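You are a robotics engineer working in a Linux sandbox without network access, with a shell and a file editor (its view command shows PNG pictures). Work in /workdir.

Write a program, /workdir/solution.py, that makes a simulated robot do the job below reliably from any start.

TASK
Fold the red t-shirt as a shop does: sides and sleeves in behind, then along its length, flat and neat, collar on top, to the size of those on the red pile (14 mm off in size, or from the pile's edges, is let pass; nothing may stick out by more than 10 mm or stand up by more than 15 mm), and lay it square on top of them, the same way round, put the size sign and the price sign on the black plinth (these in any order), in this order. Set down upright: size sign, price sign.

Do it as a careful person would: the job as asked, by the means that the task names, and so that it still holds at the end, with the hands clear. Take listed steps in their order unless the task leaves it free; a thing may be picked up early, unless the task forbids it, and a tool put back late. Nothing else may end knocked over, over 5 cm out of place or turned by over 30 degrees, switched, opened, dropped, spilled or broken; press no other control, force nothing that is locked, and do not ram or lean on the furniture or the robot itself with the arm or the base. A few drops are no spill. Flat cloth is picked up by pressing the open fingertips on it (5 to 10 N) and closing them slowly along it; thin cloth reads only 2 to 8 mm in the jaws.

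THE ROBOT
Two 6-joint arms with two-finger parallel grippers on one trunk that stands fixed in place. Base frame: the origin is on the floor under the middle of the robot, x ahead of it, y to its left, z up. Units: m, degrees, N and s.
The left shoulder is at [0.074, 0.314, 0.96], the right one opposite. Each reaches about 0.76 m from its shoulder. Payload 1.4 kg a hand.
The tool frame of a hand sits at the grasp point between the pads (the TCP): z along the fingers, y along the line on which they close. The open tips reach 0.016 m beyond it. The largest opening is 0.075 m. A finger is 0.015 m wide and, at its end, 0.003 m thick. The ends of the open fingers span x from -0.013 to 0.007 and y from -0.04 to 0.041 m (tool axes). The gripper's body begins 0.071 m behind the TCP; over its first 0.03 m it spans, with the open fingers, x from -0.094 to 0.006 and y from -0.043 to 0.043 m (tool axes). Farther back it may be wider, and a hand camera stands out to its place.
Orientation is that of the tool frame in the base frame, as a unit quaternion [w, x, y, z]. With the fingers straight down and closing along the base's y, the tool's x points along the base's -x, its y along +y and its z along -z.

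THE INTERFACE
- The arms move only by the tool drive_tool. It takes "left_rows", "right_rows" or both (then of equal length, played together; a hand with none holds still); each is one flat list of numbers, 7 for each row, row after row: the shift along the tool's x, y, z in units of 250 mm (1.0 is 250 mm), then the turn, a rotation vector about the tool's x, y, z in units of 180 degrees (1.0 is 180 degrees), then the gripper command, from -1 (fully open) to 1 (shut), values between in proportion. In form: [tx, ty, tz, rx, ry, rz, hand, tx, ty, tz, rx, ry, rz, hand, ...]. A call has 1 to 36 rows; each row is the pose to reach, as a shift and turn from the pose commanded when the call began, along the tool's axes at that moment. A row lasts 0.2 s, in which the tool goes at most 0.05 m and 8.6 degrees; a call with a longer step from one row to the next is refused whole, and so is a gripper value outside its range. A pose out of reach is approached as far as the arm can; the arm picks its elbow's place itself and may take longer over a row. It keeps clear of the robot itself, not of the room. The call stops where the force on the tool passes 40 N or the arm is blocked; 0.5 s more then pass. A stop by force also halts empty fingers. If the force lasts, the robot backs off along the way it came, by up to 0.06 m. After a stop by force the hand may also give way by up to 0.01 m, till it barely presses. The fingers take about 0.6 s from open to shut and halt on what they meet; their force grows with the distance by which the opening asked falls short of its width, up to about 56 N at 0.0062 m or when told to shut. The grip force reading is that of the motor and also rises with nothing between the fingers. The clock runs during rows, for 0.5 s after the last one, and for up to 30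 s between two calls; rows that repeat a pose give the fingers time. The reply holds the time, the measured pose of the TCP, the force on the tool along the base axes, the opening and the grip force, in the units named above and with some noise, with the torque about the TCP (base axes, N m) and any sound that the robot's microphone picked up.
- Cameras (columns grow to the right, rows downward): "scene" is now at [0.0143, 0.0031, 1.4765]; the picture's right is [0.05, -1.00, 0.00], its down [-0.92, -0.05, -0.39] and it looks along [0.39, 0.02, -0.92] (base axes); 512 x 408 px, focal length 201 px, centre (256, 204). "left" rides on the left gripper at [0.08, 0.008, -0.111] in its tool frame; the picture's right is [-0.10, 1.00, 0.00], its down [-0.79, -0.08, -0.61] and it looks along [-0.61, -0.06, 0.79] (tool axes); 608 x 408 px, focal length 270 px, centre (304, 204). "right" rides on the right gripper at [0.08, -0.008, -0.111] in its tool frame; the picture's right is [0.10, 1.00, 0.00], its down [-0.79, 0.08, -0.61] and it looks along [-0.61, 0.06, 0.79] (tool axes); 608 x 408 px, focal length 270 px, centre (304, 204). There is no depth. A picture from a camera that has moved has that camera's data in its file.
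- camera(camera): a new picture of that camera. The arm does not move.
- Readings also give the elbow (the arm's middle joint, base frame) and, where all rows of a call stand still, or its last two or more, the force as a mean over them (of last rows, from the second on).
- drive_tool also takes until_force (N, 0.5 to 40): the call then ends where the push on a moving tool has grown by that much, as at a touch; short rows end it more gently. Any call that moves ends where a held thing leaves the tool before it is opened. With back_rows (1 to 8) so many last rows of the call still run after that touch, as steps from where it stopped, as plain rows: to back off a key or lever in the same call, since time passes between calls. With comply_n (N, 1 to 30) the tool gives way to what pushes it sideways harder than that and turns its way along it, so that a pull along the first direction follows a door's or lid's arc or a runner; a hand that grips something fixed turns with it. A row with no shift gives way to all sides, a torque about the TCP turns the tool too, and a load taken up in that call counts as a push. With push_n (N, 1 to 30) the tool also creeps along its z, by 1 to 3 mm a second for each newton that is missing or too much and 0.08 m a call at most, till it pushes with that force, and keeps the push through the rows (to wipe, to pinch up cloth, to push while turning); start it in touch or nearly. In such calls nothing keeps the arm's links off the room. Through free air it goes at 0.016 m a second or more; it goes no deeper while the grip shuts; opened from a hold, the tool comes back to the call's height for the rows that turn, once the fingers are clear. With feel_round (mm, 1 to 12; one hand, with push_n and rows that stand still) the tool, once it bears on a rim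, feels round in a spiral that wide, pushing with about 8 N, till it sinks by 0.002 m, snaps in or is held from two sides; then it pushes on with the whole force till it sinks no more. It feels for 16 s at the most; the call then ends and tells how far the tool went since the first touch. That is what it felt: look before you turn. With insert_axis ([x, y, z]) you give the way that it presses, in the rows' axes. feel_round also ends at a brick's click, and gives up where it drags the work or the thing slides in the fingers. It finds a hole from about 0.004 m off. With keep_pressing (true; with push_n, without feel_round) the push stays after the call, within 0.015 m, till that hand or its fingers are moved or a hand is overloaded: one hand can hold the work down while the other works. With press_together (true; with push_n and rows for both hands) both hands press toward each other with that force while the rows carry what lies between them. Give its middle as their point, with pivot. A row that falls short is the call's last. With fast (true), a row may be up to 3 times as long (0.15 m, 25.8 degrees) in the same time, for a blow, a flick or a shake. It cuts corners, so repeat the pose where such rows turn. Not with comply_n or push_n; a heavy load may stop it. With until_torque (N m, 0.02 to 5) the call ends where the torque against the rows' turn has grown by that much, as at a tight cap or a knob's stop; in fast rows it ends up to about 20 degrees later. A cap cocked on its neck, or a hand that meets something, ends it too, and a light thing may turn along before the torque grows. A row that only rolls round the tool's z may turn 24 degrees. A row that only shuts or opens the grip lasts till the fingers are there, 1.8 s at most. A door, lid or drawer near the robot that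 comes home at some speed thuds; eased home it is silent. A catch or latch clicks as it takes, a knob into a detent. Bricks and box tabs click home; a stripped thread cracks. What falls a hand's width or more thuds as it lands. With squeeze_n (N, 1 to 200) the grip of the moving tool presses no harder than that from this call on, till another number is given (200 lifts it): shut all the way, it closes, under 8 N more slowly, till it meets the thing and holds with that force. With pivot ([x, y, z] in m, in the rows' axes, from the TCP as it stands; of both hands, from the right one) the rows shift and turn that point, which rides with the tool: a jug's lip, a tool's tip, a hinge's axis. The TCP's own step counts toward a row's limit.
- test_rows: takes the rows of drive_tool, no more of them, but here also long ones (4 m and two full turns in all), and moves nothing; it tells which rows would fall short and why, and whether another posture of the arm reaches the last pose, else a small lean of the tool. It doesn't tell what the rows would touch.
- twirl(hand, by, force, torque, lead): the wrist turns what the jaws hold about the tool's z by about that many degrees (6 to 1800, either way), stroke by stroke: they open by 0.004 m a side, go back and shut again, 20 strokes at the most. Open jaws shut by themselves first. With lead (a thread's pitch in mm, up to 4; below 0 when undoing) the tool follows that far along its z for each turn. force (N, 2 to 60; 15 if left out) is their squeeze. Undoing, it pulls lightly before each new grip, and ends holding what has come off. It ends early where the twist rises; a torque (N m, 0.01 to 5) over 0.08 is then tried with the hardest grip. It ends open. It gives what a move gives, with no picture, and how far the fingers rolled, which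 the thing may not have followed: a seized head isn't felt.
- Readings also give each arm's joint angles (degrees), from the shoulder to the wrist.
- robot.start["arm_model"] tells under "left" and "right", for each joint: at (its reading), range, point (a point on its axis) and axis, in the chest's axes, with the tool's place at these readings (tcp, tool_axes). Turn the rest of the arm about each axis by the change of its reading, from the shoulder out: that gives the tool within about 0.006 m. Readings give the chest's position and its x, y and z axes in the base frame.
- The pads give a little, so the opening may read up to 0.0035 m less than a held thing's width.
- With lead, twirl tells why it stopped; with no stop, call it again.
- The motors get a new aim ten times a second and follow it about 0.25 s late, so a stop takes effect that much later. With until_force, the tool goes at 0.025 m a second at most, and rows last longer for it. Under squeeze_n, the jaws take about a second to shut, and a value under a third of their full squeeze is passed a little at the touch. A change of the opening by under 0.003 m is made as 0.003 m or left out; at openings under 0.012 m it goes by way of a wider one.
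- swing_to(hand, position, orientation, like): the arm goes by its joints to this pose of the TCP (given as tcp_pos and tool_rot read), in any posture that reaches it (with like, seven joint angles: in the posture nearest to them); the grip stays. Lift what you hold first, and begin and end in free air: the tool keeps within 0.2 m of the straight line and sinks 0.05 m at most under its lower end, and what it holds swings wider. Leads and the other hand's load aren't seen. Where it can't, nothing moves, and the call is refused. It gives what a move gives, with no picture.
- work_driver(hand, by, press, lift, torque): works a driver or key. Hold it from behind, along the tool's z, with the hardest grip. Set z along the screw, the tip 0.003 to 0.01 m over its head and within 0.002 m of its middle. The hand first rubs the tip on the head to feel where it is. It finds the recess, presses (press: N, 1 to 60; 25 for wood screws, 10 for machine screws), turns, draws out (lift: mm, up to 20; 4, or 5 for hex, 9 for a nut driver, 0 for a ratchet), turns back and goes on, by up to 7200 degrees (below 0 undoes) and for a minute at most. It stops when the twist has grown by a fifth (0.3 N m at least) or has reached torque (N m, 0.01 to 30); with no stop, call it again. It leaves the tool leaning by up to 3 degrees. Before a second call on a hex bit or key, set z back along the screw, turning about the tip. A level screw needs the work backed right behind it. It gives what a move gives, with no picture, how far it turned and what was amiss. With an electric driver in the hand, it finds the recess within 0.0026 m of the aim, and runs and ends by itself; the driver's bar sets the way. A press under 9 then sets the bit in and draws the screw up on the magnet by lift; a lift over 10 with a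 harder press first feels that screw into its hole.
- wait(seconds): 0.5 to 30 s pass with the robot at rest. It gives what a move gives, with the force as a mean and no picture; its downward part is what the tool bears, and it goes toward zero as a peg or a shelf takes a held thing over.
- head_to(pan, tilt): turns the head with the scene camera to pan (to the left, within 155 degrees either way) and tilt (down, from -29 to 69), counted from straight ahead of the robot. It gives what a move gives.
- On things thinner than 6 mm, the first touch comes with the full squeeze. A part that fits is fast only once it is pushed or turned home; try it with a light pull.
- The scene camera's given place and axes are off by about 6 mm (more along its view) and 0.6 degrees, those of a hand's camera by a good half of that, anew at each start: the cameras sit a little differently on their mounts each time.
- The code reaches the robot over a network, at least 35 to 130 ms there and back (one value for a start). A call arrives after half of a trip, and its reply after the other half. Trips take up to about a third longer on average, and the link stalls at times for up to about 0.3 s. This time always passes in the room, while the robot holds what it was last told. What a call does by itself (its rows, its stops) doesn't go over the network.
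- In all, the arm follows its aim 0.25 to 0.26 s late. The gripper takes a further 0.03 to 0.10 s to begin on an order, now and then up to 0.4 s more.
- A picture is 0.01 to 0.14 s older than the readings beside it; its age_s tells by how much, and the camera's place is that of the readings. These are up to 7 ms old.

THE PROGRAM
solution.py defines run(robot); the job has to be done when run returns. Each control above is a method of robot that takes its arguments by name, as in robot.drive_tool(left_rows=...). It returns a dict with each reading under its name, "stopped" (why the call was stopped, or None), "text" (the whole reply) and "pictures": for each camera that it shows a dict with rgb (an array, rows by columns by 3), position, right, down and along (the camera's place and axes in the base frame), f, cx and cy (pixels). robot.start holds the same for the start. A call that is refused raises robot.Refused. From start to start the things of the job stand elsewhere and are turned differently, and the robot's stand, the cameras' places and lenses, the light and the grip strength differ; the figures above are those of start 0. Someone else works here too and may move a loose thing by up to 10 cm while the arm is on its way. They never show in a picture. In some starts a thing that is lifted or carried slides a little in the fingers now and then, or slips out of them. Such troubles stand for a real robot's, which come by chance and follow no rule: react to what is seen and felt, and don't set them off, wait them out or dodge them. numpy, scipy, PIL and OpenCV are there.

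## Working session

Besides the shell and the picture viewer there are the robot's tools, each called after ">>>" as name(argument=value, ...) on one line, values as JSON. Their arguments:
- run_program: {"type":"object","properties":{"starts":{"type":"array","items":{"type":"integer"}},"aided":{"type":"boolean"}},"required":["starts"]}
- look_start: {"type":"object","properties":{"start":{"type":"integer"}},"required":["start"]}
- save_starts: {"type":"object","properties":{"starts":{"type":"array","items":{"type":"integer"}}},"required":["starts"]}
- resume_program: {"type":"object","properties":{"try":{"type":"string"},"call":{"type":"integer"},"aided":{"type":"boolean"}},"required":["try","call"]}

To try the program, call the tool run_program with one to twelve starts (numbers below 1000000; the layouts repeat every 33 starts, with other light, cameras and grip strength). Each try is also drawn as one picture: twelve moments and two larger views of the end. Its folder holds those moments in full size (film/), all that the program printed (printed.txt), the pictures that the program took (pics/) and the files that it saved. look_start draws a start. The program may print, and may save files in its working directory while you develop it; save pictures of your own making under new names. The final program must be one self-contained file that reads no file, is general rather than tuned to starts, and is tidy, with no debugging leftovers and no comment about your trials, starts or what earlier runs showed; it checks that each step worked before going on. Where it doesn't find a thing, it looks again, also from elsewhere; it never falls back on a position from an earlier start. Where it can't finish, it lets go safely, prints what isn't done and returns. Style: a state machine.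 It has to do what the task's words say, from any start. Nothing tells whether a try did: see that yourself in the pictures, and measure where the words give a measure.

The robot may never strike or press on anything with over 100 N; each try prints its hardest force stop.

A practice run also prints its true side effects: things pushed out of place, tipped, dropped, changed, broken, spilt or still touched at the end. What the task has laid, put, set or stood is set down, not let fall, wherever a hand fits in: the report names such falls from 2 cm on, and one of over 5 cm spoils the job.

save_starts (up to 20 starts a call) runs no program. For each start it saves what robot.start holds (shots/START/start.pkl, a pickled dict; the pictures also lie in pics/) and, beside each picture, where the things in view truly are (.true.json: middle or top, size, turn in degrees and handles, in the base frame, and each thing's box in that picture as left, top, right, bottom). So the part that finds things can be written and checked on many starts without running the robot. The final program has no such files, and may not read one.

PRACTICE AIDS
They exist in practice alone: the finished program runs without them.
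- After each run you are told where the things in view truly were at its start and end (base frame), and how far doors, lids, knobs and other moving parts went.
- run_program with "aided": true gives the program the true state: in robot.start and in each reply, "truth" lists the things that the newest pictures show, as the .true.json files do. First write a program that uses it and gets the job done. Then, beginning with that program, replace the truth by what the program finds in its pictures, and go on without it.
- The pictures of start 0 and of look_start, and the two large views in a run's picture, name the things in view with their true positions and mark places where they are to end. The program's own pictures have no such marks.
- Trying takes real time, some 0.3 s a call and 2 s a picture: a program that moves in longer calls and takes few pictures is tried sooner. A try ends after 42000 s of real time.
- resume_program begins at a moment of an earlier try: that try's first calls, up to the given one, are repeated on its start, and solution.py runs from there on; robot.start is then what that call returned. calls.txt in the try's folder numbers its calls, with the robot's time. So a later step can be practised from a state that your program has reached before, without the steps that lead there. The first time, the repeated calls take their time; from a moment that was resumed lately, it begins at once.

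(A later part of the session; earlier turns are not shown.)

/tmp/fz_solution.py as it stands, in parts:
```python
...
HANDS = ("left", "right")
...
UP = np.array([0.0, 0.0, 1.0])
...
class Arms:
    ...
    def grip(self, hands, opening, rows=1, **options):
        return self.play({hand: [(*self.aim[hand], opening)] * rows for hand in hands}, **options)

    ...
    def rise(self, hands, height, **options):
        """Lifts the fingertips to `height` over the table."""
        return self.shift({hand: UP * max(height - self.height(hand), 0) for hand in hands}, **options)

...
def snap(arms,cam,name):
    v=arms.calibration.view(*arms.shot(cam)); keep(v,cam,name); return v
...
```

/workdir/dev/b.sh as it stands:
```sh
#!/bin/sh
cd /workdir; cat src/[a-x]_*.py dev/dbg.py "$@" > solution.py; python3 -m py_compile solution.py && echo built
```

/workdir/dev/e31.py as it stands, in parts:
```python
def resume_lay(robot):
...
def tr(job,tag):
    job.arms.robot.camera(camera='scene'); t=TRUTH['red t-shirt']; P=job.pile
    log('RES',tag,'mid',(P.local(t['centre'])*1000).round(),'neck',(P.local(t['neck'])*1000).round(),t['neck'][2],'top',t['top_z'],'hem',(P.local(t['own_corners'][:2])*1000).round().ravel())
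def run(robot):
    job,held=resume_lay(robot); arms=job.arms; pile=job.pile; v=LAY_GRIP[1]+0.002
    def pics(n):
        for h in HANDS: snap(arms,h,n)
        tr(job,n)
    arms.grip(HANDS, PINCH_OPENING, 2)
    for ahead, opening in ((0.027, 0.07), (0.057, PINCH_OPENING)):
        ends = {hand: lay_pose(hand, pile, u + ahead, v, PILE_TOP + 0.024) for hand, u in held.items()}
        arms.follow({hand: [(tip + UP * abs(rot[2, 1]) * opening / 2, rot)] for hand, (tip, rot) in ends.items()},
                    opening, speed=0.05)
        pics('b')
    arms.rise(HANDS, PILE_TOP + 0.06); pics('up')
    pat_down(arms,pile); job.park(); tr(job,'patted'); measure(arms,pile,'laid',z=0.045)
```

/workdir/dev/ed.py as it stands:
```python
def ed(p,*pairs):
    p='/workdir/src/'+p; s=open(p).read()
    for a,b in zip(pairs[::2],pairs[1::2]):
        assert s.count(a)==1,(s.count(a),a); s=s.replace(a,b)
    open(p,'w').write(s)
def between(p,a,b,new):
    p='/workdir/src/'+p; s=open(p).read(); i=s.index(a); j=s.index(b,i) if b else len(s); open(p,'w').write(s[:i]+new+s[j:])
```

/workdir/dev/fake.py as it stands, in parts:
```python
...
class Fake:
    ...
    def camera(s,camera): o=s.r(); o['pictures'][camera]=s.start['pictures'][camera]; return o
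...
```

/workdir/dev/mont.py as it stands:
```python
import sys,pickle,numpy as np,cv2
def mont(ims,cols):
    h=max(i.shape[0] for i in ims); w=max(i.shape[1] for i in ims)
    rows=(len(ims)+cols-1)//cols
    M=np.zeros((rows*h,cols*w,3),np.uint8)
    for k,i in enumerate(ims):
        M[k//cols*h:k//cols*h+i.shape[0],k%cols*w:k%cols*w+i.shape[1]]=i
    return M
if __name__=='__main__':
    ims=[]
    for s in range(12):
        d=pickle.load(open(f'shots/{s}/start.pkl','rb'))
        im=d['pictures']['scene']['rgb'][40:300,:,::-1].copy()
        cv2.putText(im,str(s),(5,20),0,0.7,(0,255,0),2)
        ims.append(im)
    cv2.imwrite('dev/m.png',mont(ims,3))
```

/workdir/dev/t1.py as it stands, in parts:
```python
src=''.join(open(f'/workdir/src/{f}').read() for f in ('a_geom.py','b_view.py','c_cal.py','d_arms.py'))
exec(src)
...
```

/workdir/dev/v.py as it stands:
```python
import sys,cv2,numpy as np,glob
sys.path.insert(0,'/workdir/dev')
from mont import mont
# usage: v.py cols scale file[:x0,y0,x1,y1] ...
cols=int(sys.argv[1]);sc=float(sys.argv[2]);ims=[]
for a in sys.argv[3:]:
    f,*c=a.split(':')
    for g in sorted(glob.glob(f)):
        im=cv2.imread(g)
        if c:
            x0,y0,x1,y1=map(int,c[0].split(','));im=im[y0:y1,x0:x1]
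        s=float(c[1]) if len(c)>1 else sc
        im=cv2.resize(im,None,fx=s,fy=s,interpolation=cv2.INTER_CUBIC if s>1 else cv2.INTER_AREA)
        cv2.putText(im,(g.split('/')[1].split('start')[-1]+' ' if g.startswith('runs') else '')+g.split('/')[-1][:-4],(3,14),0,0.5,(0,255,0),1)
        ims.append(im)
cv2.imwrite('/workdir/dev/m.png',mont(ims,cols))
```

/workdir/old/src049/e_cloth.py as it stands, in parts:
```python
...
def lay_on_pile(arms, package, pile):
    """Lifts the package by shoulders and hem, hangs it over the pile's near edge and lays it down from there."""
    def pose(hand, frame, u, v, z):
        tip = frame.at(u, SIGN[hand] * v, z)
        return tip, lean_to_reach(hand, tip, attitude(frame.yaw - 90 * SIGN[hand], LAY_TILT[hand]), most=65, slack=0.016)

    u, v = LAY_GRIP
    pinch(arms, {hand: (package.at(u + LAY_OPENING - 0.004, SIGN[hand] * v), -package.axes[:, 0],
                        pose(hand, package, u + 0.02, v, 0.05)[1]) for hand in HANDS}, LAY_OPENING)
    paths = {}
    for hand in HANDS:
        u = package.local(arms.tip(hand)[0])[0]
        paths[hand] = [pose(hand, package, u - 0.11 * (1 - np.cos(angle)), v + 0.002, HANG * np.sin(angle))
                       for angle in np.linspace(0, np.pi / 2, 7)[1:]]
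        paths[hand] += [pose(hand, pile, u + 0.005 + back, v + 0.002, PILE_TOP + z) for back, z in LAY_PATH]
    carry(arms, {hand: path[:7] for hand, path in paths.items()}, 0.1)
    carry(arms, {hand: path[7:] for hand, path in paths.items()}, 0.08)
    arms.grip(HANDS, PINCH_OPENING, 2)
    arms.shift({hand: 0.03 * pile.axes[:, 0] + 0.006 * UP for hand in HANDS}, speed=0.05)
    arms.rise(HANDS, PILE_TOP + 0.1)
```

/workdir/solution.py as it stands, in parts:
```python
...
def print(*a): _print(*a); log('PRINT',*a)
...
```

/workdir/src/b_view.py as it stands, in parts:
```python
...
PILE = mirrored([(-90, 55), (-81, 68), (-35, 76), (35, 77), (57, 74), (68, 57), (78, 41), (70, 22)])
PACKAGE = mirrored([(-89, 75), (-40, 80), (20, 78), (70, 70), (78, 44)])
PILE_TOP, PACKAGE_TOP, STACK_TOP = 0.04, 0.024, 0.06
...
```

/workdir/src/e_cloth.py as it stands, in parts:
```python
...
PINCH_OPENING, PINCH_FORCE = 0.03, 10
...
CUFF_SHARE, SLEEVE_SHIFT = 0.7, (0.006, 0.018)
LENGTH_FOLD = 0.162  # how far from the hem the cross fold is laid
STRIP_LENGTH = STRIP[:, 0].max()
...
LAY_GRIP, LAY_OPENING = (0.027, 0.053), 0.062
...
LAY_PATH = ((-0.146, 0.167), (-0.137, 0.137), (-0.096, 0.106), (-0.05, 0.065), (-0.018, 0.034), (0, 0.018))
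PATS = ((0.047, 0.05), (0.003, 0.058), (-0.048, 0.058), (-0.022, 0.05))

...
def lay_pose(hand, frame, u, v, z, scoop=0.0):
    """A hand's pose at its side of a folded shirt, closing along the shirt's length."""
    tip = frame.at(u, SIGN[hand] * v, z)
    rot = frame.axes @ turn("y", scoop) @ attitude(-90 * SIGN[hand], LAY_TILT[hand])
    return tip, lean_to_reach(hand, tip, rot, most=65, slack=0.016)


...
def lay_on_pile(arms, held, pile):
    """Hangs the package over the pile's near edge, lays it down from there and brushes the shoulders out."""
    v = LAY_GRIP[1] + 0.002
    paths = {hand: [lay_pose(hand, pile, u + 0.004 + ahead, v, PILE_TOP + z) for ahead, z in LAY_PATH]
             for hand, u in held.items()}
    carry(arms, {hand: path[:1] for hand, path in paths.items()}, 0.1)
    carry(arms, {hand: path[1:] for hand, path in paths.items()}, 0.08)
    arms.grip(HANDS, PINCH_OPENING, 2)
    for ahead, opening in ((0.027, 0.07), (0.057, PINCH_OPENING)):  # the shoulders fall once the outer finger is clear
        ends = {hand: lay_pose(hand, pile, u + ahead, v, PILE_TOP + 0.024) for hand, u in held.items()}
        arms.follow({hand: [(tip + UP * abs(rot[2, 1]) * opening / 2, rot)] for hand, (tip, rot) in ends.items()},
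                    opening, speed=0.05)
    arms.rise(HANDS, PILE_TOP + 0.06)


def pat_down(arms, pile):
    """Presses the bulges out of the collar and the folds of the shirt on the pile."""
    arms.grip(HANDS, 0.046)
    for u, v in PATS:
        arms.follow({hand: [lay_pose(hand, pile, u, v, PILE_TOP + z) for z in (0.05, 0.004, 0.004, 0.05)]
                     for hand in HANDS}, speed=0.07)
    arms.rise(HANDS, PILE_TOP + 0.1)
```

View /workdir/dev/m.png

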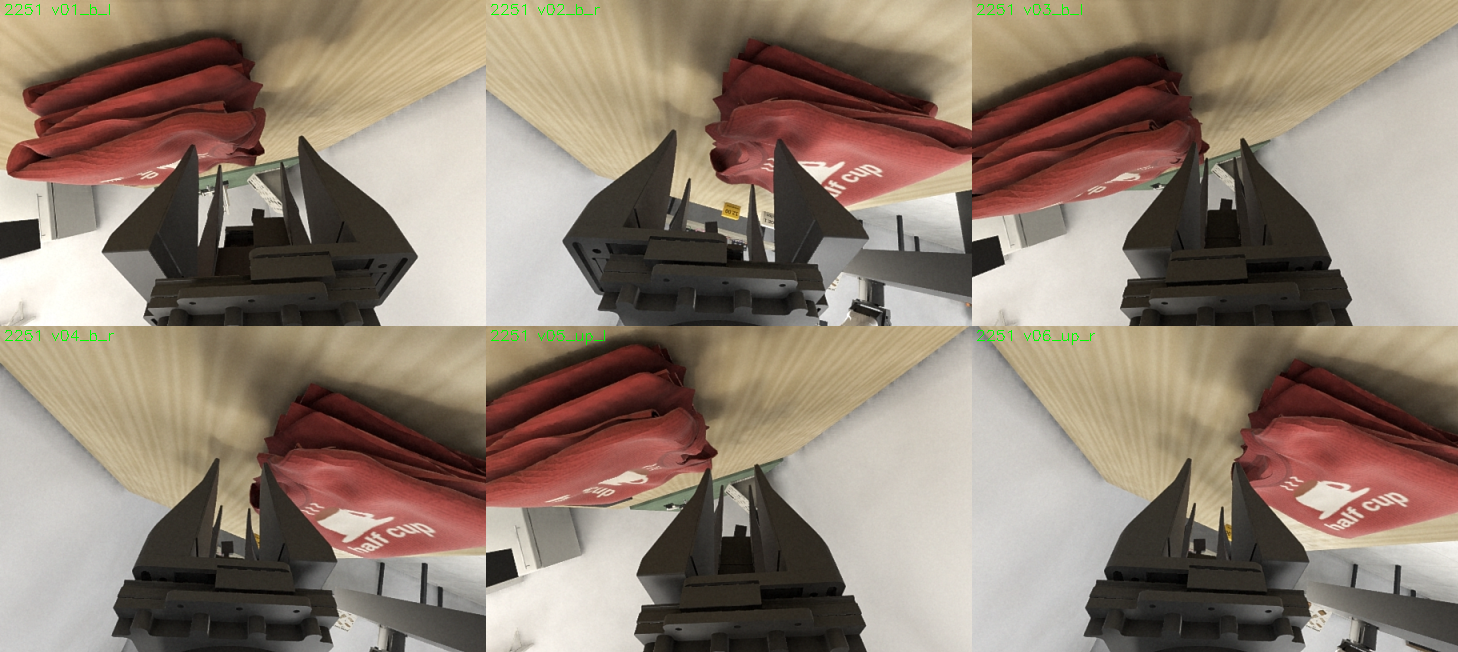

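```bash
cd /workdir && head -3 runs/063_start2251/calls.txt | cut -c1-200; grep -n "STATE flatten" -B14 runs/061_start2251/log.txt | cut -c1-60 | head -8; python3 - <<'E'
exec(open('/workdir/dev/ed.py').read())
between('e_cloth.py','    arms.grip(HANDS, PINCH_OPENING, 2)\n    for ahead','def pat_down','''    brush_out(arms, held, pile)


def brush_out(arms, held, pile):
    """Lets go and draws the shoulders out between the fingers, which then open wide, lest they drag the cloth along."""
    arms.grip(HANDS, PINCH_OPENING, 2)
    for ahead, opening in BRUSH_PATH:
        ends = {hand: lay_pose(hand, pile, u + ahead, LAY_GRIP[1] + 0.002, PILE_TOP + 0.024) for hand, u in held.items()}
        arms.follow({hand: [(tip + UP * abs(rot[2, 1]) * opening / 2, rot)] for hand, (tip, rot) in ends.items()},
                    opening, speed=0.05)
    arms.rise(HANDS, PILE_TOP + 0.06)


''')
ed('e_cloth.py','PATS = ((','BRUSH_PATH = ((0.024, PINCH_OPENING), (0.047, 0.07), (0.06, 0.04))  # ahead of the grip, and the opening\nPATS = ((',
'''near edge, lays it down from there and brushes the shoulders out."""''','''near edge and lays it down from there."""''')
s=open('/workdir/dev/e31.py').read()
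s=s[:s.index('def run(robot)')]+'''def run(robot):
    job,held=resume_lay(robot); arms=job.arms; pile=job.pile
    f=arms.follow
    def follow(*a,**k):
        r=f(*a,**k); snap(arms,'left','b'); tr(job,'b'); return r
    arms.follow=follow; tr(job,'start'); brush_out(arms,held,pile); arms.follow=f
    global PATS
    PATS=PATS[:1]; pat_down(arms,pile); snap(arms,'left','p'); tr(job,'patted')
'''
s=s.replace("job.arms.robot.camera(camera='scene'); t=","job.arms.robot.camera(camera='right'); t=")
open('/workdir/dev/e32.py','w').write(s)
E
dev/b.sh dev/e32.py
```

```text
1 1.1 s wait
2 4.2 s drive_tool
3 7.6 s drive_tool
344-  #217 t=459.2 r n=9 tip=[330.6  19.5 170.4] d=[ 0. -0. 
345-  #218 t=462.2 l n=12 tip=[418.8 -83.9 206.4] d=[-1. -1.
346-  #218 t=462.2 r n=12 tip=[ 434.1 -191.4  206.9] d=[-1. 
347-  #219 t=465.9 l n=15 tip=[563.  -63.6  58.2] d=[-1. -1.
348-  #219 t=465.9 r n=15 tip=[ 577.6 -170.3   57.9] d=[-2. 
349-  #220 t=467.3 l n=2 tip=[563.6 -64.2  59.3] d=[-0. -2. 
350-  #220 t=467.3 r n=2 tip=[ 579.5 -169.9   57.9] d=[-0.  
351-  #221 t=469.1 l n=6 tip=[613.6 -56.1  66.6] d=[-3. -1. 
built
```

>>> resume_program(try="064_start2309", call=181, aided=true)

```text
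start 2309: the program ran to its end; ended at 386 s after 20 calls; force stops 0; side effects: tee pile was pushed out of place; picture: runs/065_start2309/film.png
truly, at the start (base frame, m): red t-shirt middle [0.52, 0.085, 0.742], its own corners (two of the hem, then the upper outer ends) [[0.317, -0.017, 0.742], [0.363, 0.248, 0.745], [0.641, 0.276, 0.743], [0.571, -0.136, 0.743]], the middle of its top edge [0.678, 0.058, 0.742], 100% lying open; size sign middle [0.317, 0.37, 0.761], turned 116.0 degrees; black plinth top [0.315, -0.29, 0.755], turned -90.0 degrees; price sign middle [0.5, 0.466, 0.761], turned -26.0 degrees; folded red t-shirt middle [0.501, -0.23, 0.77], turned -77.0 degrees; folded red t-shirt middle [0.498, -0.222, 0.75], turned -80.0 degrees
truly, at the end (base frame, m): red t-shirt middle [0.461, -0.112, 0.793], its own corners (two of the hem, then the upper outer ends) [[0.53, -0.078, 0.789], [0.515, -0.128, 0.791], [0.474, -0.073, 0.801], [0.448, -0.122, 0.785]], the middle of its top edge [0.538, -0.093, 0.784], 27% lying open; size sign middle [0.317, 0.37, 0.761], turned 116.0 degrees; black plinth top [0.315, -0.29, 0.755], turned -90.0 degrees; price sign middle [0.5, 0.466, 0.761], turned -26.0 degrees; folded red t-shirt middle [0.471, -0.118, 0.77], turned -81.0 degrees; folded red t-shirt middle [0.469, -0.112, 0.75], turned -82.0 degrees
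```

```bash
cd /workdir; grep RES runs/065_start2309/log.txt; python3 dev/v.py 3 1 runs/065_start2309/v0*.png
```

```text
RES start mid [-16.  10.] neck [51. 14.] 0.813 top 0.837 hem [ 48.  38.  35. -14.]
RES b mid [-14.  10.] neck [62. 15.] 0.785 top 0.82 hem [ 59.  33.  37. -14.]
RES b mid [-15.  11.] neck [63. 15.] 0.784 top 0.813 hem [ 59.  32.  37. -14.]
RES b mid [-14.  10.] neck [63. 15.] 0.784 top 0.813 hem [ 59.  32.  36. -14.]
RES b mid [-15.  11.] neck [63. 15.] 0.785 top 0.813 hem [ 59.  32.  36. -14.]
RES patted mid [-15.  11.] neck [64. 16.] 0.784 top 0.813 hem [ 59.  32.  36. -14.]
```

View /workdir/dev/m.png

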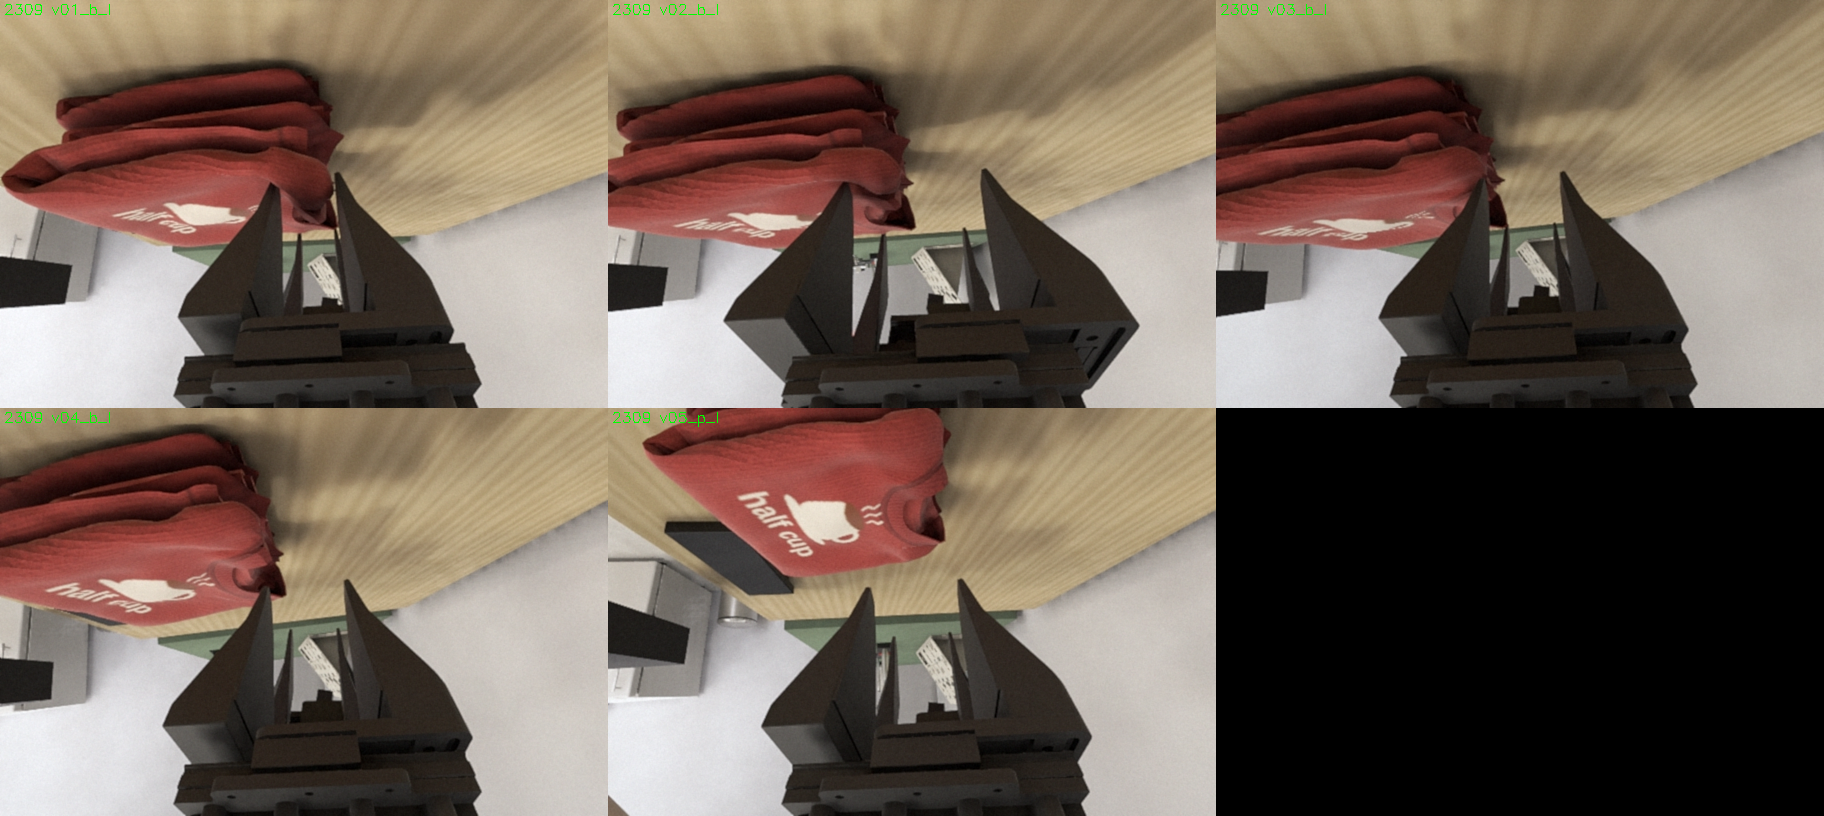

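```bash
cd /workdir && python3 - <<'E'
s=open('/workdir/dev/e32.py').read()
s=s[:s.index('def run(robot)')]+'''def run(robot):
    job,held=resume_lay(robot); arms=job.arms; pile=job.pile
    tr(job,'start'); arms.grip(HANDS, PINCH_OPENING, 2)
    for ahead, opening, z in eval(open('/workdir/dev/par').read()):
        ends = {hand: lay_pose(hand, pile, u + ahead, LAY_GRIP[1] + 0.002, PILE_TOP + z) for hand, u in held.items()}
        arms.follow({hand: [(tip + UP * abs(rot[2, 1]) * opening / 2, rot)] for hand, (tip, rot) in ends.items()}, opening, speed=0.05)
        snap(arms,'left','b'); tr(job,'b %s'%((ahead,opening,z),))
    arms.rise(HANDS, PILE_TOP + 0.06)
    global PATS
    PATS=PATS[:1]; pat_down(arms,pile); snap(arms,'left','p'); tr(job,'patted')
'''
open('/workdir/dev/e33.py','w').write(s)
E
echo "((0.027,0.07,0.024),(0.035,0.07,0.018),(0.05,0.06,0.015),(0.06,0.03,0.013))" > dev/par; dev/b.sh dev/e33.py
```

```text
built
```

>>> resume_program(try="064_start2309", call=181, aided=true)

```text
start 2309: the program ran to its end; ended at 388 s after 21 calls; force stops 0; side effects: tee pile was pushed out of place; picture: runs/066_start2309/film.png
truly, at the start (base frame, m): red t-shirt middle [0.52, 0.085, 0.742], its own corners (two of the hem, then the upper outer ends) [[0.317, -0.017, 0.742], [0.363, 0.248, 0.745], [0.641, 0.276, 0.743], [0.571, -0.136, 0.743]], the middle of its top edge [0.678, 0.058, 0.742], 100% lying open; size sign middle [0.317, 0.37, 0.761], turned 116.0 degrees; black plinth top [0.315, -0.29, 0.755], turned -90.0 degrees; price sign middle [0.5, 0.466, 0.761], turned -26.0 degrees; folded red t-shirt middle [0.501, -0.23, 0.77], turned -77.0 degrees; folded red t-shirt middle [0.498, -0.222, 0.75], turned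 -80.0 degrees
truly, at the end (base frame, m): red t-shirt middle [0.465, -0.111, 0.793], its own corners (two of the hem, then the upper outer ends) [[0.531, -0.079, 0.789], [0.516, -0.127, 0.792], [0.478, -0.072, 0.801], [0.45, -0.121, 0.785]], the middle of its top edge [0.534, -0.096, 0.783], 27% lying open; size sign middle [0.317, 0.37, 0.761], turned 116.0 degrees; black plinth top [0.315, -0.29, 0.755], turned -90.0 degrees; price sign middle [0.5, 0.466, 0.761], turned -26.0 degrees; folded red t-shirt middle [0.471, -0.118, 0.77], turned -81.0 degrees; folded red t-shirt middle [0.469, -0.112, 0.75], turned -82.0 degrees
```

```bash
cd /workdir; grep RES runs/066_start2309/log.txt; python3 dev/v.py 3 0.8 runs/066_start2309/v0*.png
```

```text
RES start mid [-16.  10.] neck [51. 14.] 0.813 top 0.837 hem [ 48.  38.  35. -14.]
RES b (0.027, 0.07, 0.024) mid [-17.  10.] neck [62. 16.] 0.788 top 0.819 hem [ 58.  34.  36. -14.]
RES b (0.035, 0.07, 0.018) mid [-16.  11.] neck [64. 15.] 0.788 top 0.816 hem [ 58.  33.  36. -14.]
RES b (0.05, 0.06, 0.015) mid [-11.  11.] neck [62. 14.] 0.782 top 0.815 hem [ 60.  31.  37. -12.]
RES b (0.06, 0.03, 0.013) mid [-11.  11.] neck [59. 13.] 0.782 top 0.815 hem [ 60.  31.  37. -13.]
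RES patted mid [-11.  11.] neck [60. 14.] 0.783 top 0.814 hem [ 60.  31.  37. -13.]
```

View /workdir/dev/m.png

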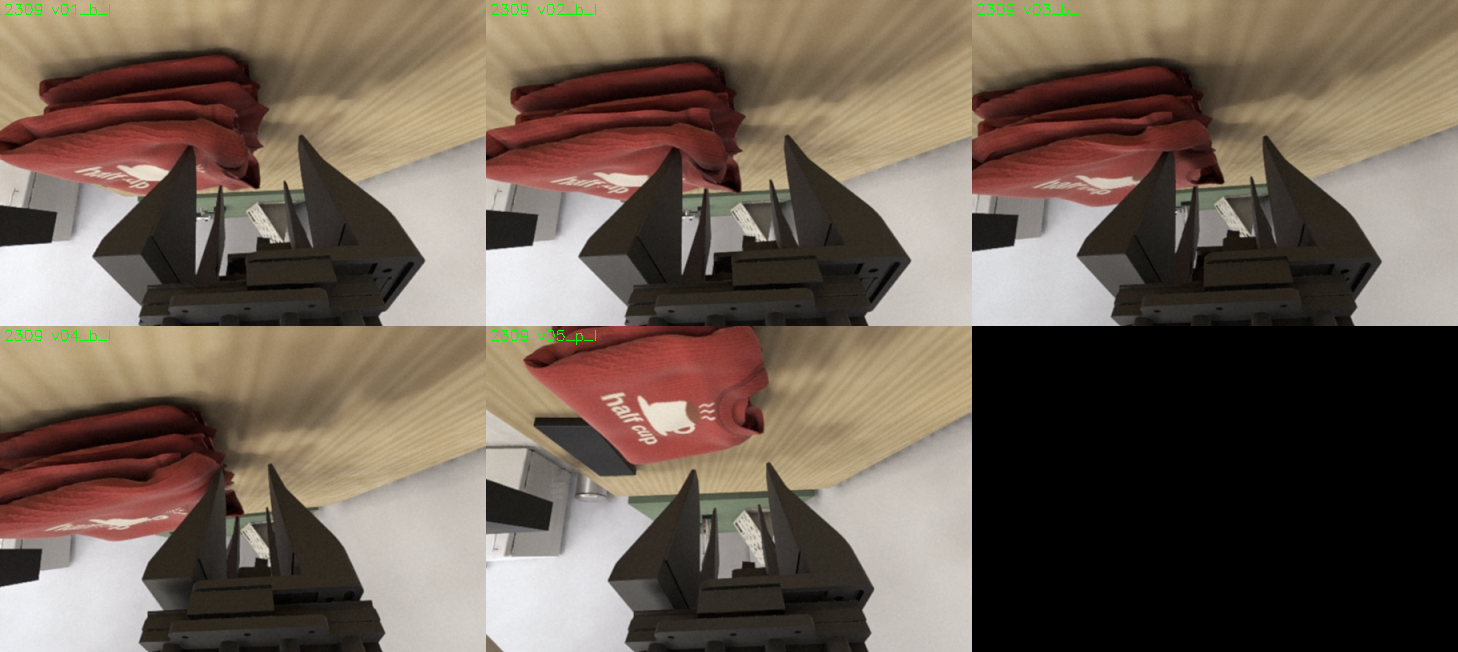

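```bash
cd /workdir && echo "((0.057,0.03,0.024),)" > dev/par
```

```text
(no output)
```

>>> resume_program(try="064_start2309", call=181, aided=true)

```text
start 2309: the program ran to its end; ended at 384 s after 12 calls; force stops 0; side effects: tee pile was pushed out of place; picture: runs/067_start2309/film.png
truly, at the start (base frame, m): red t-shirt middle [0.52, 0.085, 0.742], its own corners (two of the hem, then the upper outer ends) [[0.317, -0.017, 0.742], [0.363, 0.248, 0.745], [0.641, 0.276, 0.743], [0.571, -0.136, 0.743]], the middle of its top edge [0.678, 0.058, 0.742], 100% lying open; size sign middle [0.317, 0.37, 0.761], turned 116.0 degrees; black plinth top [0.315, -0.29, 0.755], turned -90.0 degrees; price sign middle [0.5, 0.466, 0.761], turned -26.0 degrees; folded red t-shirt middle [0.501, -0.23, 0.77], turned -77.0 degrees; folded red t-shirt middle [0.498, -0.222, 0.75], turned -80.0 degrees
truly, at the end (base frame, m): red t-shirt middle [0.462, -0.112, 0.793], its own corners (two of the hem, then the upper outer ends) [[0.53, -0.079, 0.789], [0.515, -0.128, 0.792], [0.476, -0.073, 0.801], [0.448, -0.122, 0.785]], the middle of its top edge [0.536, -0.095, 0.784], 27% lying open; size sign middle [0.317, 0.37, 0.761], turned 116.0 degrees; black plinth top [0.315, -0.29, 0.755], turned -90.0 degrees; price sign middle [0.5, 0.466, 0.761], turned -26.0 degrees; folded red t-shirt middle [0.471, -0.118, 0.77], turned -81.0 degrees; folded red t-shirt middle [0.469, -0.112, 0.75], turned -82.0 degrees
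```

```bash
cd /workdir && grep RES runs/067_start2309/log.txt; echo "((0.012,0.03,0.018),(0.024,0.03,0.019),(0.036,0.03,0.021),(0.057,0.07,0.024))" > dev/par
```

```text
RES start mid [-16.  10.] neck [51. 14.] 0.813 top 0.837 hem [ 48.  38.  35. -14.]
RES b (0.057, 0.03, 0.024) mid [-13.  10.] neck [62. 15.] 0.784 top 0.813 hem [ 60.  31.  37. -14.]
RES patted mid [-14.  10.] neck [62. 15.] 0.784 top 0.813 hem [ 59.  32.  36. -14.]
```

>>> resume_program(try="064_start2309", call=181, aided=true)

```text
start 2309: the program ran to its end; ended at 387 s after 21 calls; force stops 0; side effects: tee pile was pushed out of place; picture: runs/068_start2309/film.png
truly, at the start (base frame, m): red t-shirt middle [0.52, 0.085, 0.742], its own corners (two of the hem, then the upper outer ends) [[0.317, -0.017, 0.742], [0.363, 0.248, 0.745], [0.641, 0.276, 0.743], [0.571, -0.136, 0.743]], the middle of its top edge [0.678, 0.058, 0.742], 100% lying open; size sign middle [0.317, 0.37, 0.761], turned 116.0 degrees; black plinth top [0.315, -0.29, 0.755], turned -90.0 degrees; price sign middle [0.5, 0.466, 0.761], turned -26.0 degrees; folded red t-shirt middle [0.501, -0.23, 0.77], turned -77.0 degrees; folded red t-shirt middle [0.498, -0.222, 0.75], turned -80.0 degrees
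truly, at the end (base frame, m): red t-shirt middle [0.462, -0.112, 0.793], its own corners (two of the hem, then the upper outer ends) [[0.531, -0.079, 0.789], [0.516, -0.128, 0.792], [0.475, -0.073, 0.801], [0.448, -0.122, 0.785]], the middle of its top edge [0.538, -0.094, 0.783], 27% lying open; size sign middle [0.317, 0.37, 0.761], turned 116.0 degrees; black plinth top [0.315, -0.29, 0.755], turned -90.0 degrees; price sign middle [0.5, 0.466, 0.761], turned -26.0 degrees; folded red t-shirt middle [0.471, -0.118, 0.77], turned -81.0 degrees; folded red t-shirt middle [0.469, -0.112, 0.75], turned -82.0 degrees
```

```bash
cd /workdir && grep RES runs/068_start2309/log.txt; python3 dev/v.py 3 0.8 runs/068_start2309/v0[1-4]*.png runs/067_start2309/v0*.png
```

```text
RES start mid [-16.  10.] neck [51. 14.] 0.813 top 0.837 hem [ 48.  38.  35. -14.]
RES b (0.012, 0.03, 0.018) mid [-16.  10.] neck [61. 15.] 0.79 top 0.83 hem [ 58.  34.  36. -14.]
RES b (0.024, 0.03, 0.019) mid [-13.  10.] neck [63. 16.] 0.785 top 0.819 hem [ 59.  32.  37. -13.]
RES b (0.036, 0.03, 0.021) mid [-12.  10.] neck [62. 14.] 0.783 top 0.814 hem [ 60.  31.  37. -14.]
RES b (0.057, 0.07, 0.024) mid [-13.  10.] neck [63. 15.] 0.783 top 0.813 hem [ 60.  31.  37. -14.]
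RES patted mid [-14.  10.] neck [64. 15.] 0.783 top 0.813 hem [ 60.  31.  37. -14.]
```

View /workdir/dev/m.png

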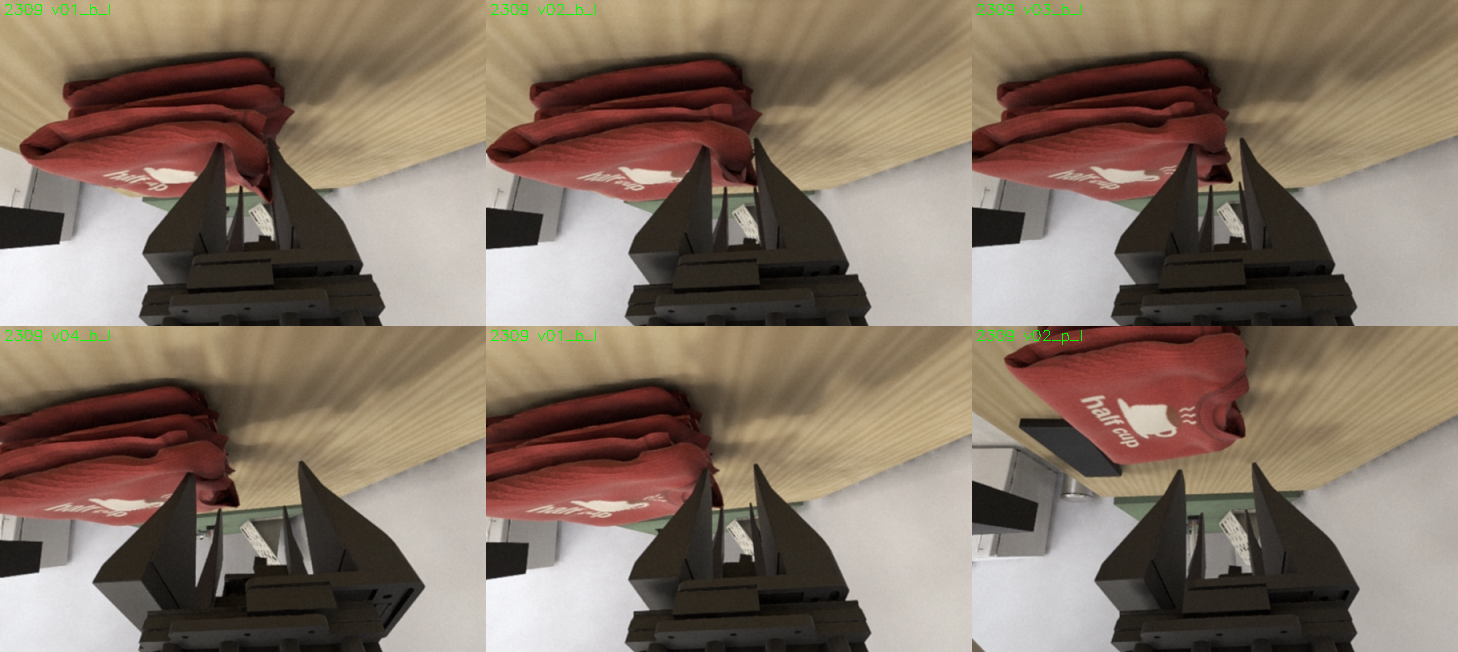

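```bash
cd /workdir && for s in 2307 2284 2288; do grep "STATE flatten" -B13 runs/064_start$s/log.txt | cut -c1-60 | head -1; done; echo "((0.024,0.03,0.024),(0.047,0.07,0.024),(0.06,0.04,0.024))" > dev/par
```

```text
  #215 t=431.0 l n=15 tip=[507.6 -64.3  58.7] d=[ 1. -1.  1.
  #233 t=471.3 l n=15 tip=[566.6 -64.8  60.2] d=[-2. -2.  2.
  #180 t=385.6 l n=15 tip=[567.8 -65.8  57.9] d=[-3. -3. -0.
```

>>> resume_program(try="061_start2251", call=219, aided=true)

```text
start 2251: the program ran to its end; ended at 480 s after 18 calls; force stops 0; side effects: tee pile was pushed out of place; picture: runs/069_start2251/film.png
truly, at the start (base frame, m): red t-shirt middle [0.538, -0.023, 0.742], its own corners (two of the hem, then the upper outer ends) [[0.35, -0.15, 0.742], [0.364, 0.119, 0.744], [0.635, 0.181, 0.743], [0.616, -0.236, 0.743]], the middle of its top edge [0.698, -0.031, 0.742], 100% lying open; size sign middle [0.366, 0.262, 0.761], turned 30.0 degrees; black plinth top [0.365, -0.44, 0.755], turned -90.0 degrees; price sign middle [0.405, 0.138, 0.761], turned 33.0 degrees; folded red t-shirt middle [0.583, -0.371, 0.77], turned -101.0 degrees; folded red t-shirt middle [0.58, -0.375, 0.75], turned -103.0 degrees
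truly, at the end (base frame, m): red t-shirt middle [0.525, -0.13, 0.792], its own corners (two of the hem, then the upper outer ends) [[0.575, -0.11, 0.79], [0.589, -0.141, 0.792], [0.533, -0.093, 0.797], [0.55, -0.163, 0.789]], the middle of its top edge [0.613, -0.12, 0.782], 29% lying open; black plinth top [0.365, -0.44, 0.755], turned -90.0 degrees; price sign middle [0.489, 0.385, 0.761], turned -1.0 degrees; folded red t-shirt middle [0.533, -0.127, 0.77], turned -82.0 degrees; folded red t-shirt middle [0.534, -0.123, 0.75], turned -85.0 degrees
```

```bash
cd /workdir; grep RES runs/063_start2251/log.txt; grep RES runs/069_start2251/log.txt; python3 dev/v.py 4 0.7 runs/069_start2251/v0*.png
```

```text
RES b mid [-11.  -7.] neck [73. -9.] 0.782 top 0.814 hem [ 42.   7.  53. -27.]
RES b mid [-11.  -7.] neck [75. -8.] 0.782 top 0.811 hem [ 42.   7.  53. -27.]
RES up mid [-11.  -7.] neck [75. -8.] 0.782 top 0.811 hem [ 42.   7.  53. -27.]
RES patted mid [-11.  -7.] neck [75. -8.] 0.782 top 0.809 hem [ 43.   7.  53. -27.]
RES start mid [-11.  -7.] neck [51. -3.] 0.814 top 0.831 hem [ 40.   7.  43. -26.]
RES b (0.024, 0.03, 0.024) mid [-9. -6.] neck [80. -4.] 0.799 top 0.832 hem [ 43.   7.  53. -25.]
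RES b (0.047, 0.07, 0.024) mid [-10.  -6.] neck [79. -8.] 0.782 top 0.811 hem [ 43.   7.  53. -26.]
RES b (0.06, 0.04, 0.024) mid [-10.  -6.] neck [79. -8.] 0.782 top 0.811 hem [ 43.   7.  53. -26.]
RES patted mid [-9. -6.] neck [79. -8.] 0.782 top 0.811 hem [ 43.   7.  53. -26.]
```

View /workdir/dev/m.png

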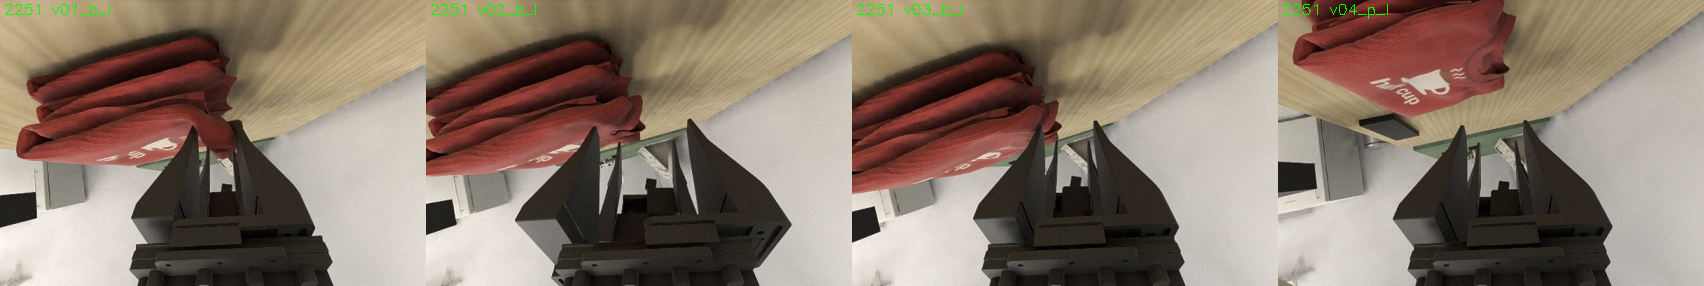

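```bash
cd /workdir && python3 - <<'E'
exec(open('/workdir/dev/ed.py').read())
ed('e_cloth.py','LENGTH_FOLD = 0.162','LENGTH_FOLD = 0.159')
ed('b_view.py','[(-89, 75), (-40, 80), (20, 78), (70, 70), (78, 44)]','[(-89, 75), (-40, 80), (20, 78), (73, 70), (81, 44)]')
E
for s in 2284 2295; do grep -B22 -A22 "PRINT.*did not catch" runs/064_start$s/log.txt | grep -vE "^ +(File|\^|raise|move_sign|log\(|return|~)|^Traceback|^$|TRUE.*shirt" | cut -c1-150 | grep -vE "n=[0-9][0-9] "; echo; done
```

```text
  sign price sign (0.3992 0.1399 33.8) 0.0 (array([-6.,  2.]), 1)
  pic v08_clear_room_l
  sign size sign (0.3581 0.2639 29.9) 0.0 (array([-8.,  2.]), 0)
  MOVE left heading 0 tilt 0 (0.3581 0.2639 29.9) -> (0.3600 0.3600 0.0) 15
  #49 t=74.8 l n=2 tip=[356.7 264.6  53.6] d=[-1.  1.  1.] z=[ 0. -0. -1.] F=[-1.3, 0.2, 2.4] w=56.0 gf=0.1 wall=72   
  #50 t=76.2 l n=4 tip=[357.1 263.6  13.3] d=[-1. -0.  0.] z=[ 0. -0. -1.] F=[-0.5, -0.4, 0.5] w=56.0 gf=0.0 wall=73   
  #51 t=79.6 l n=6 tip=[357.3 264.3  13. ] d=[-1.  0. -0.] z=[-0. -0. -1.] F=[-1.1, 0.6, -0.6] w=0.0 gf=0.0 wall=76 {'squeeze_n': 30}  
<run_path>.Failed: the fingers did not catch the sign
  TRUE clear_room size sign [0.447, 0.242, 0.761] 33.0 0
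  TRUE clear_room price sign [0.405, 0.138, 0.761] 33.0 0
PRINT clear_room: the fingers did not catch the sign
  #52 t=80.8 r n=3 tip=[ 188.6 -575.3  233.9] d=[-1. -0. -0.] z=[ 0.01 -0.06 -1.  ] F=[2.0, -2.1, 1.7] w=74.9 gf=0.0 wall=77 {'squeeze_n': 200}  
  #53 t=81.6 r n=1 tip=[ 188.6 -575.3  233.9] d=[-1. -0. -0.] z=[ 0.01 -0.06 -1.  ] F=[1.8, -1.5, 1.1] w=74.9 gf=0.1 wall=77   
  #54 t=83.1 l n=3 tip=[357.4 264.4  12.9] d=[-1.  0. -0.] z=[-0.  0. -1.] F=[0.8, 0.1, 0.3] w=30.1 gf=0.1 wall=79 {'squeeze_n': 200}  
  #55 t=84.5 l n=4 tip=[355.7 263.6 118. ] d=[-2. -0. -2.] z=[-0. -0. -1.] F=[-1.3, 1.0, -2.8] w=30.1 gf=0.1 wall=80   
  #57 t=88.3 r n=1 tip=[ 188.6 -575.3  233.9] d=[-1. -0. -0.] z=[ 0.01 -0.06 -1.  ] F=[0.7, -3.2, 1.2] w=74.9 gf=0.0 wall=83   
STATE clear_room call 57 t 88.3 shirt (0.3524 -0.0136 -2.3) pile (0.5857 -0.3669 -10.1)
  pic v09_clear_room_s
  sign size sign (0.4402 0.2453 35.0) 0.0 (array([-7.,  3.]), 2)
  pic v10_clear_room_s
  sign price sign (0.3992 0.1399 33.8) 0.0 (array([-6.,  2.]), 1)
  pic v11_clear_room_l
  sign size sign (0.4397 0.2447 33.4) 0.0 (array([-7.,  3.]), 0)
  MOVE left heading 0 tilt 0 (0.4397 0.2447 33.4) -> (0.4200 0.3900 0.0) 17
  #62 t=93.6 l n=2 tip=[439.3 244.5  55. ] d=[-0. -0.  2.] z=[-0. -0. -1.] F=[-0.7, 0.3, 0.7] w=56.0 gf=0.0 wall=89   
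  #63 t=95.0 l n=4 tip=[439.1 245.3  14.2] d=[-1.  1.  1.] z=[ 0.  0. -1.] F=[-2.9, 0.6, 2.2] w=56.0 gf=0.0 wall=90   
  #64 t=98.0 l n=6 tip=[438.8 245.2  13.7] d=[-1.  1.  1.] z=[ 0.  0. -1.] F=[-2.7, 0.3, 1.1] w=25.2 gf=29.2 wall=93 {'squeeze_n': 30}  
  #65 t=99.0 l n=2 tip=[439.  245.1  25.1] d=[-1.  0. -1.] z=[ 0. -0. -1.] F=[4.2, 0.5, -1.7] w=25.2 gf=29.4 wall=94   
  #67 t=104.1 l n=3 tip=[419.1 390.3  14.6] d=[-1.  0.  1.] z=[ 0. -0. -1.] F=[0.0, 0.3, 0.4] w=25.2 gf=28.8 wall=101   
  #68 t=105.7 l n=4 tip=[419.3 390.5  14.4] d=[-1.  1.  1.] z=[ 0. -0. -1.] F=[0.3, -0.8, 1.0] w=56.3 gf=0.0 wall=102 {'squeeze_n': 200}  

  pic v54_place_signs_r
  sign price sign (0.3662 0.0005 0.6) 0.0 (array([-9.,  7.]), 2)
  MOVE right heading 0 tilt 0 (0.3662 0.0005 0.6) -> (0.3673 -0.4779 -87.0) 42
  #294 t=642.8 r n=2 tip=[365.7   0.1  54.2] d=[-0. -0.  1.] z=[ 0.  0. -1.] F=[-1.3, 0.0, 1.7] w=55.9 gf=0.0 wall=2942   
  #295 t=644.3 r n=4 tip=[365.1   0.3  13.7] d=[-1. -0.  1.] z=[ 0.  0. -1.] F=[0.3, 1.0, 1.1] w=55.9 gf=0.0 wall=2942   
  #296 t=648.1 r n=6 tip=[365.   -0.   12.5] d=[-1. -1. -1.] z=[-0.  0. -1.] F=[-0.5, -0.8, 0.1] w=0.0 gf=40.1 wall=2944 {'squeeze_n': 30}  
<run_path>.Failed: the fingers did not catch the sign
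  TRUE place_signs size sign [0.493, 0.379, 0.761] -1.0 0
  TRUE place_signs price sign [0.459, -0.004, 0.761] -178.0 0
  TRUE place_signs T [0.524, -0.454, 0.77] -84.0 0
  TRUE place_signs B [0.522, -0.451, 0.75] -82.0 0
PRINT place_signs: the fingers did not catch the sign
  #297 t=649.5 r n=3 tip=[365.1  -0.1  12.4] d=[-1. -1. -1.] z=[-0.  0. -1.] F=[0.2, -0.5, 0.2] w=29.9 gf=0.0 wall=2945 {'squeeze_n': 200}  
  #298 t=650.9 r n=4 tip=[366.3   0.7 118. ] d=[ 0.  0. -3.] z=[-0.  0. -1.] F=[-3.0, -3.5, -2.1] w=29.9 gf=0.0 wall=2946   
  #299 t=652.3 l n=3 tip=[174.1 563.2 235.5] d=[ 0. -1.  0.] z=[-0.07  0.02 -1.  ] F=[0.0, 1.1, -0.1] w=75.0 gf=0.0 wall=2947 {'squeeze_n': 200}  
  #300 t=653.1 l n=1 tip=[174.1 563.2 235.5] d=[ 0. -1.  0.] z=[-0.07  0.02 -1.  ] F=[0.1, 1.2, -0.1] w=75.0 gf=0.0 wall=2947   
  #302 t=658.7 l n=1 tip=[174.1 563.2 235.5] d=[ 0. -1.  0.] z=[-0.07  0.02 -1.  ] F=[0.6, 0.9, 0.7] w=75.0 gf=0.0 wall=2950   
STATE place_signs call 302 t 658.7 shirt (0.4056 0.0671 -2.5) pile (0.5217 -0.4498 11.5)
  pic v55_place_signs_s
  sign size sign (0.4811 0.3877 0.5) 0.0 (array([-12.,   9.]), 1)
  pic v56_place_signs_s
  sign price sign (0.4522 0.0047 3.8) 0.0 (array([-7.,  9.]), 2)
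  pic v57_place_signs_r
  sign price sign (0.4526 0.0050 3.3) 0.0 (array([-6.,  9.]), 1)
  MOVE right heading 0 tilt 10 (0.4526 0.0050 3.3) -> (0.3673 -0.4779 -87.0) 44
  #307 t=665.7 r n=2 tip=[454.1   4.5  53.4] d=[ 0. -1.  0.] z=[ 0.17  0.01 -0.99] F=[2.2, 1.6, 0.8] w=55.9 gf=0.1 wall=2955   
  #308 t=667.1 r n=4 tip=[452.7   4.7  14.1] d=[-1. -0.  1.] z=[ 0.17  0.01 -0.99] F=[-10.0, -6.8, 1.1] w=55.9 gf=0.1 wall=2956   
  #309 t=670.1 r n=6 tip=[453.4   4.3  13.9] d=[-1. -1.  1.] z=[ 0.17  0.01 -0.98] F=[-1.4, -1.2, 0.1] w=25.3 gf=30.4 wall=2958 {'squeeze_n': 30}  
  #310 t=671.1 r n=2 tip=[452.9   4.6  23.3] d=[-1. -1. -3.] z=[ 0.17  0.01 -0.99] F=[0.6, 0.5, -1.5] w=25.3 gf=29.5 wall=2959   
  #313 t=682.5 r n=4 tip=[ 367.1 -478.8   29. ] d=[-0.  0.  0.] z=[ 0.01 -0.17 -0.99] F=[-1.8, 0.7, 1.2] w=25.3 gf=29.9 wall=2971   
  #314 t=684.3 r n=4 tip=[ 367.1 -478.8   27.7] d=[-0.  1. -1.] z=[ 0.01 -0.17 -0.98] F=[1.9, -1.9, -2.0] w=56.1 gf=0.1 wall=2972 {'squeeze_n': 200}  
```

```bash
cd /workdir && cat > dev/final.py <<'E'
"""builds the final solution.py from src and lints it"""
import glob,ast,re,sys
s='\n\n\n'.join(open(f).read().strip('\n') for f in sorted(glob.glob('/workdir/src/[a-x]_*.py')))+'\n'
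out=sys.argv[1] if len(sys.argv)>1 else '/workdir/solution.py'
open(out,'w').write(s); T=ast.parse(s)
for i,l in enumerate(s.split('\n'),1):
    if len(l)>120 or l!=l.rstrip(): print('LONG',i,len(l),l.strip())
loads=[n.id for n in ast.walk(T) if isinstance(n,ast.Name) and isinstance(n.ctx,ast.Load)]+[n.attr for n in ast.walk(T) if isinstance(n,ast.Attribute) and isinstance(n.ctx,ast.Load)]
for n in ast.walk(T):
    name=n.name if isinstance(n,(ast.FunctionDef,ast.ClassDef)) else n.id if isinstance(n,ast.Name) else n.attr if isinstance(n,ast.Attribute) else (n.asname or n.name) if isinstance(n,ast.alias) else None
    if name and name not in loads and not name.startswith('_'): print('UNUSED',name)
    if isinstance(n,ast.FunctionDef):
        own=[m.id for m in ast.walk(n) if isinstance(m,ast.Name) and isinstance(m.ctx,ast.Load)]
        for x in [a.arg for a in n.args.args]+[m.id for m in ast.walk(n) if isinstance(m,ast.Name) and isinstance(m.ctx,ast.Store)]:
            if x not in own and x not in('_','self','block'): print('UNUSED in',n.name,x)
print(len(s.split('\n')),'lines')
E
python3 dev/final.py /tmp/final.py
```

```text
LONG 207 121 fingers = [(x, y * (opening / 2 + thickness), z) for z, back, thickness in ((0.016, 0, 0.006), (-0.01, -0.02, 0.012),
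LONG 211 122 ((inside(points, block.outline) > -0.006) & (points[:, 2] < TABLE + block.top + 0.006)).any() for block in blocks)
LONG 435 121 return [tint / np.median(tint[wood]) for tint in (rgb[..., 2] / rgb[..., 1], rgb[..., 0] / rgb[..., 1], rgb[..., 1])]
LONG 462 121 """The misfit and the place of the box of this size, on the table or on the plinth, that looks most like the sign."""
LONG 1012 122 carry(arms, {hand: [(strip.at(u + pull * share, v, z), grips[hand][2]) for share, z in ((0.2, 0.012), (1, 0.025))]
LONG 1030 122 if all(reachable(hand, frame.at(-0.008, 0, 0.01), attitude(frame.yaw + heading, tilt), 0.02) for frame in frames):
LONG 1088 121 ends = {hand: lay_pose(hand, pile, u + ahead, LAY_GRIP[1] + 0.002, PILE_TOP + 0.024) for hand, u in held.items()}
LONG 1396 121 self.pile = self.find(lambda view: find_block(view.without(self.shirt, outline, top), PILE, PILE_TOP, self.pile))
1635 lines
```

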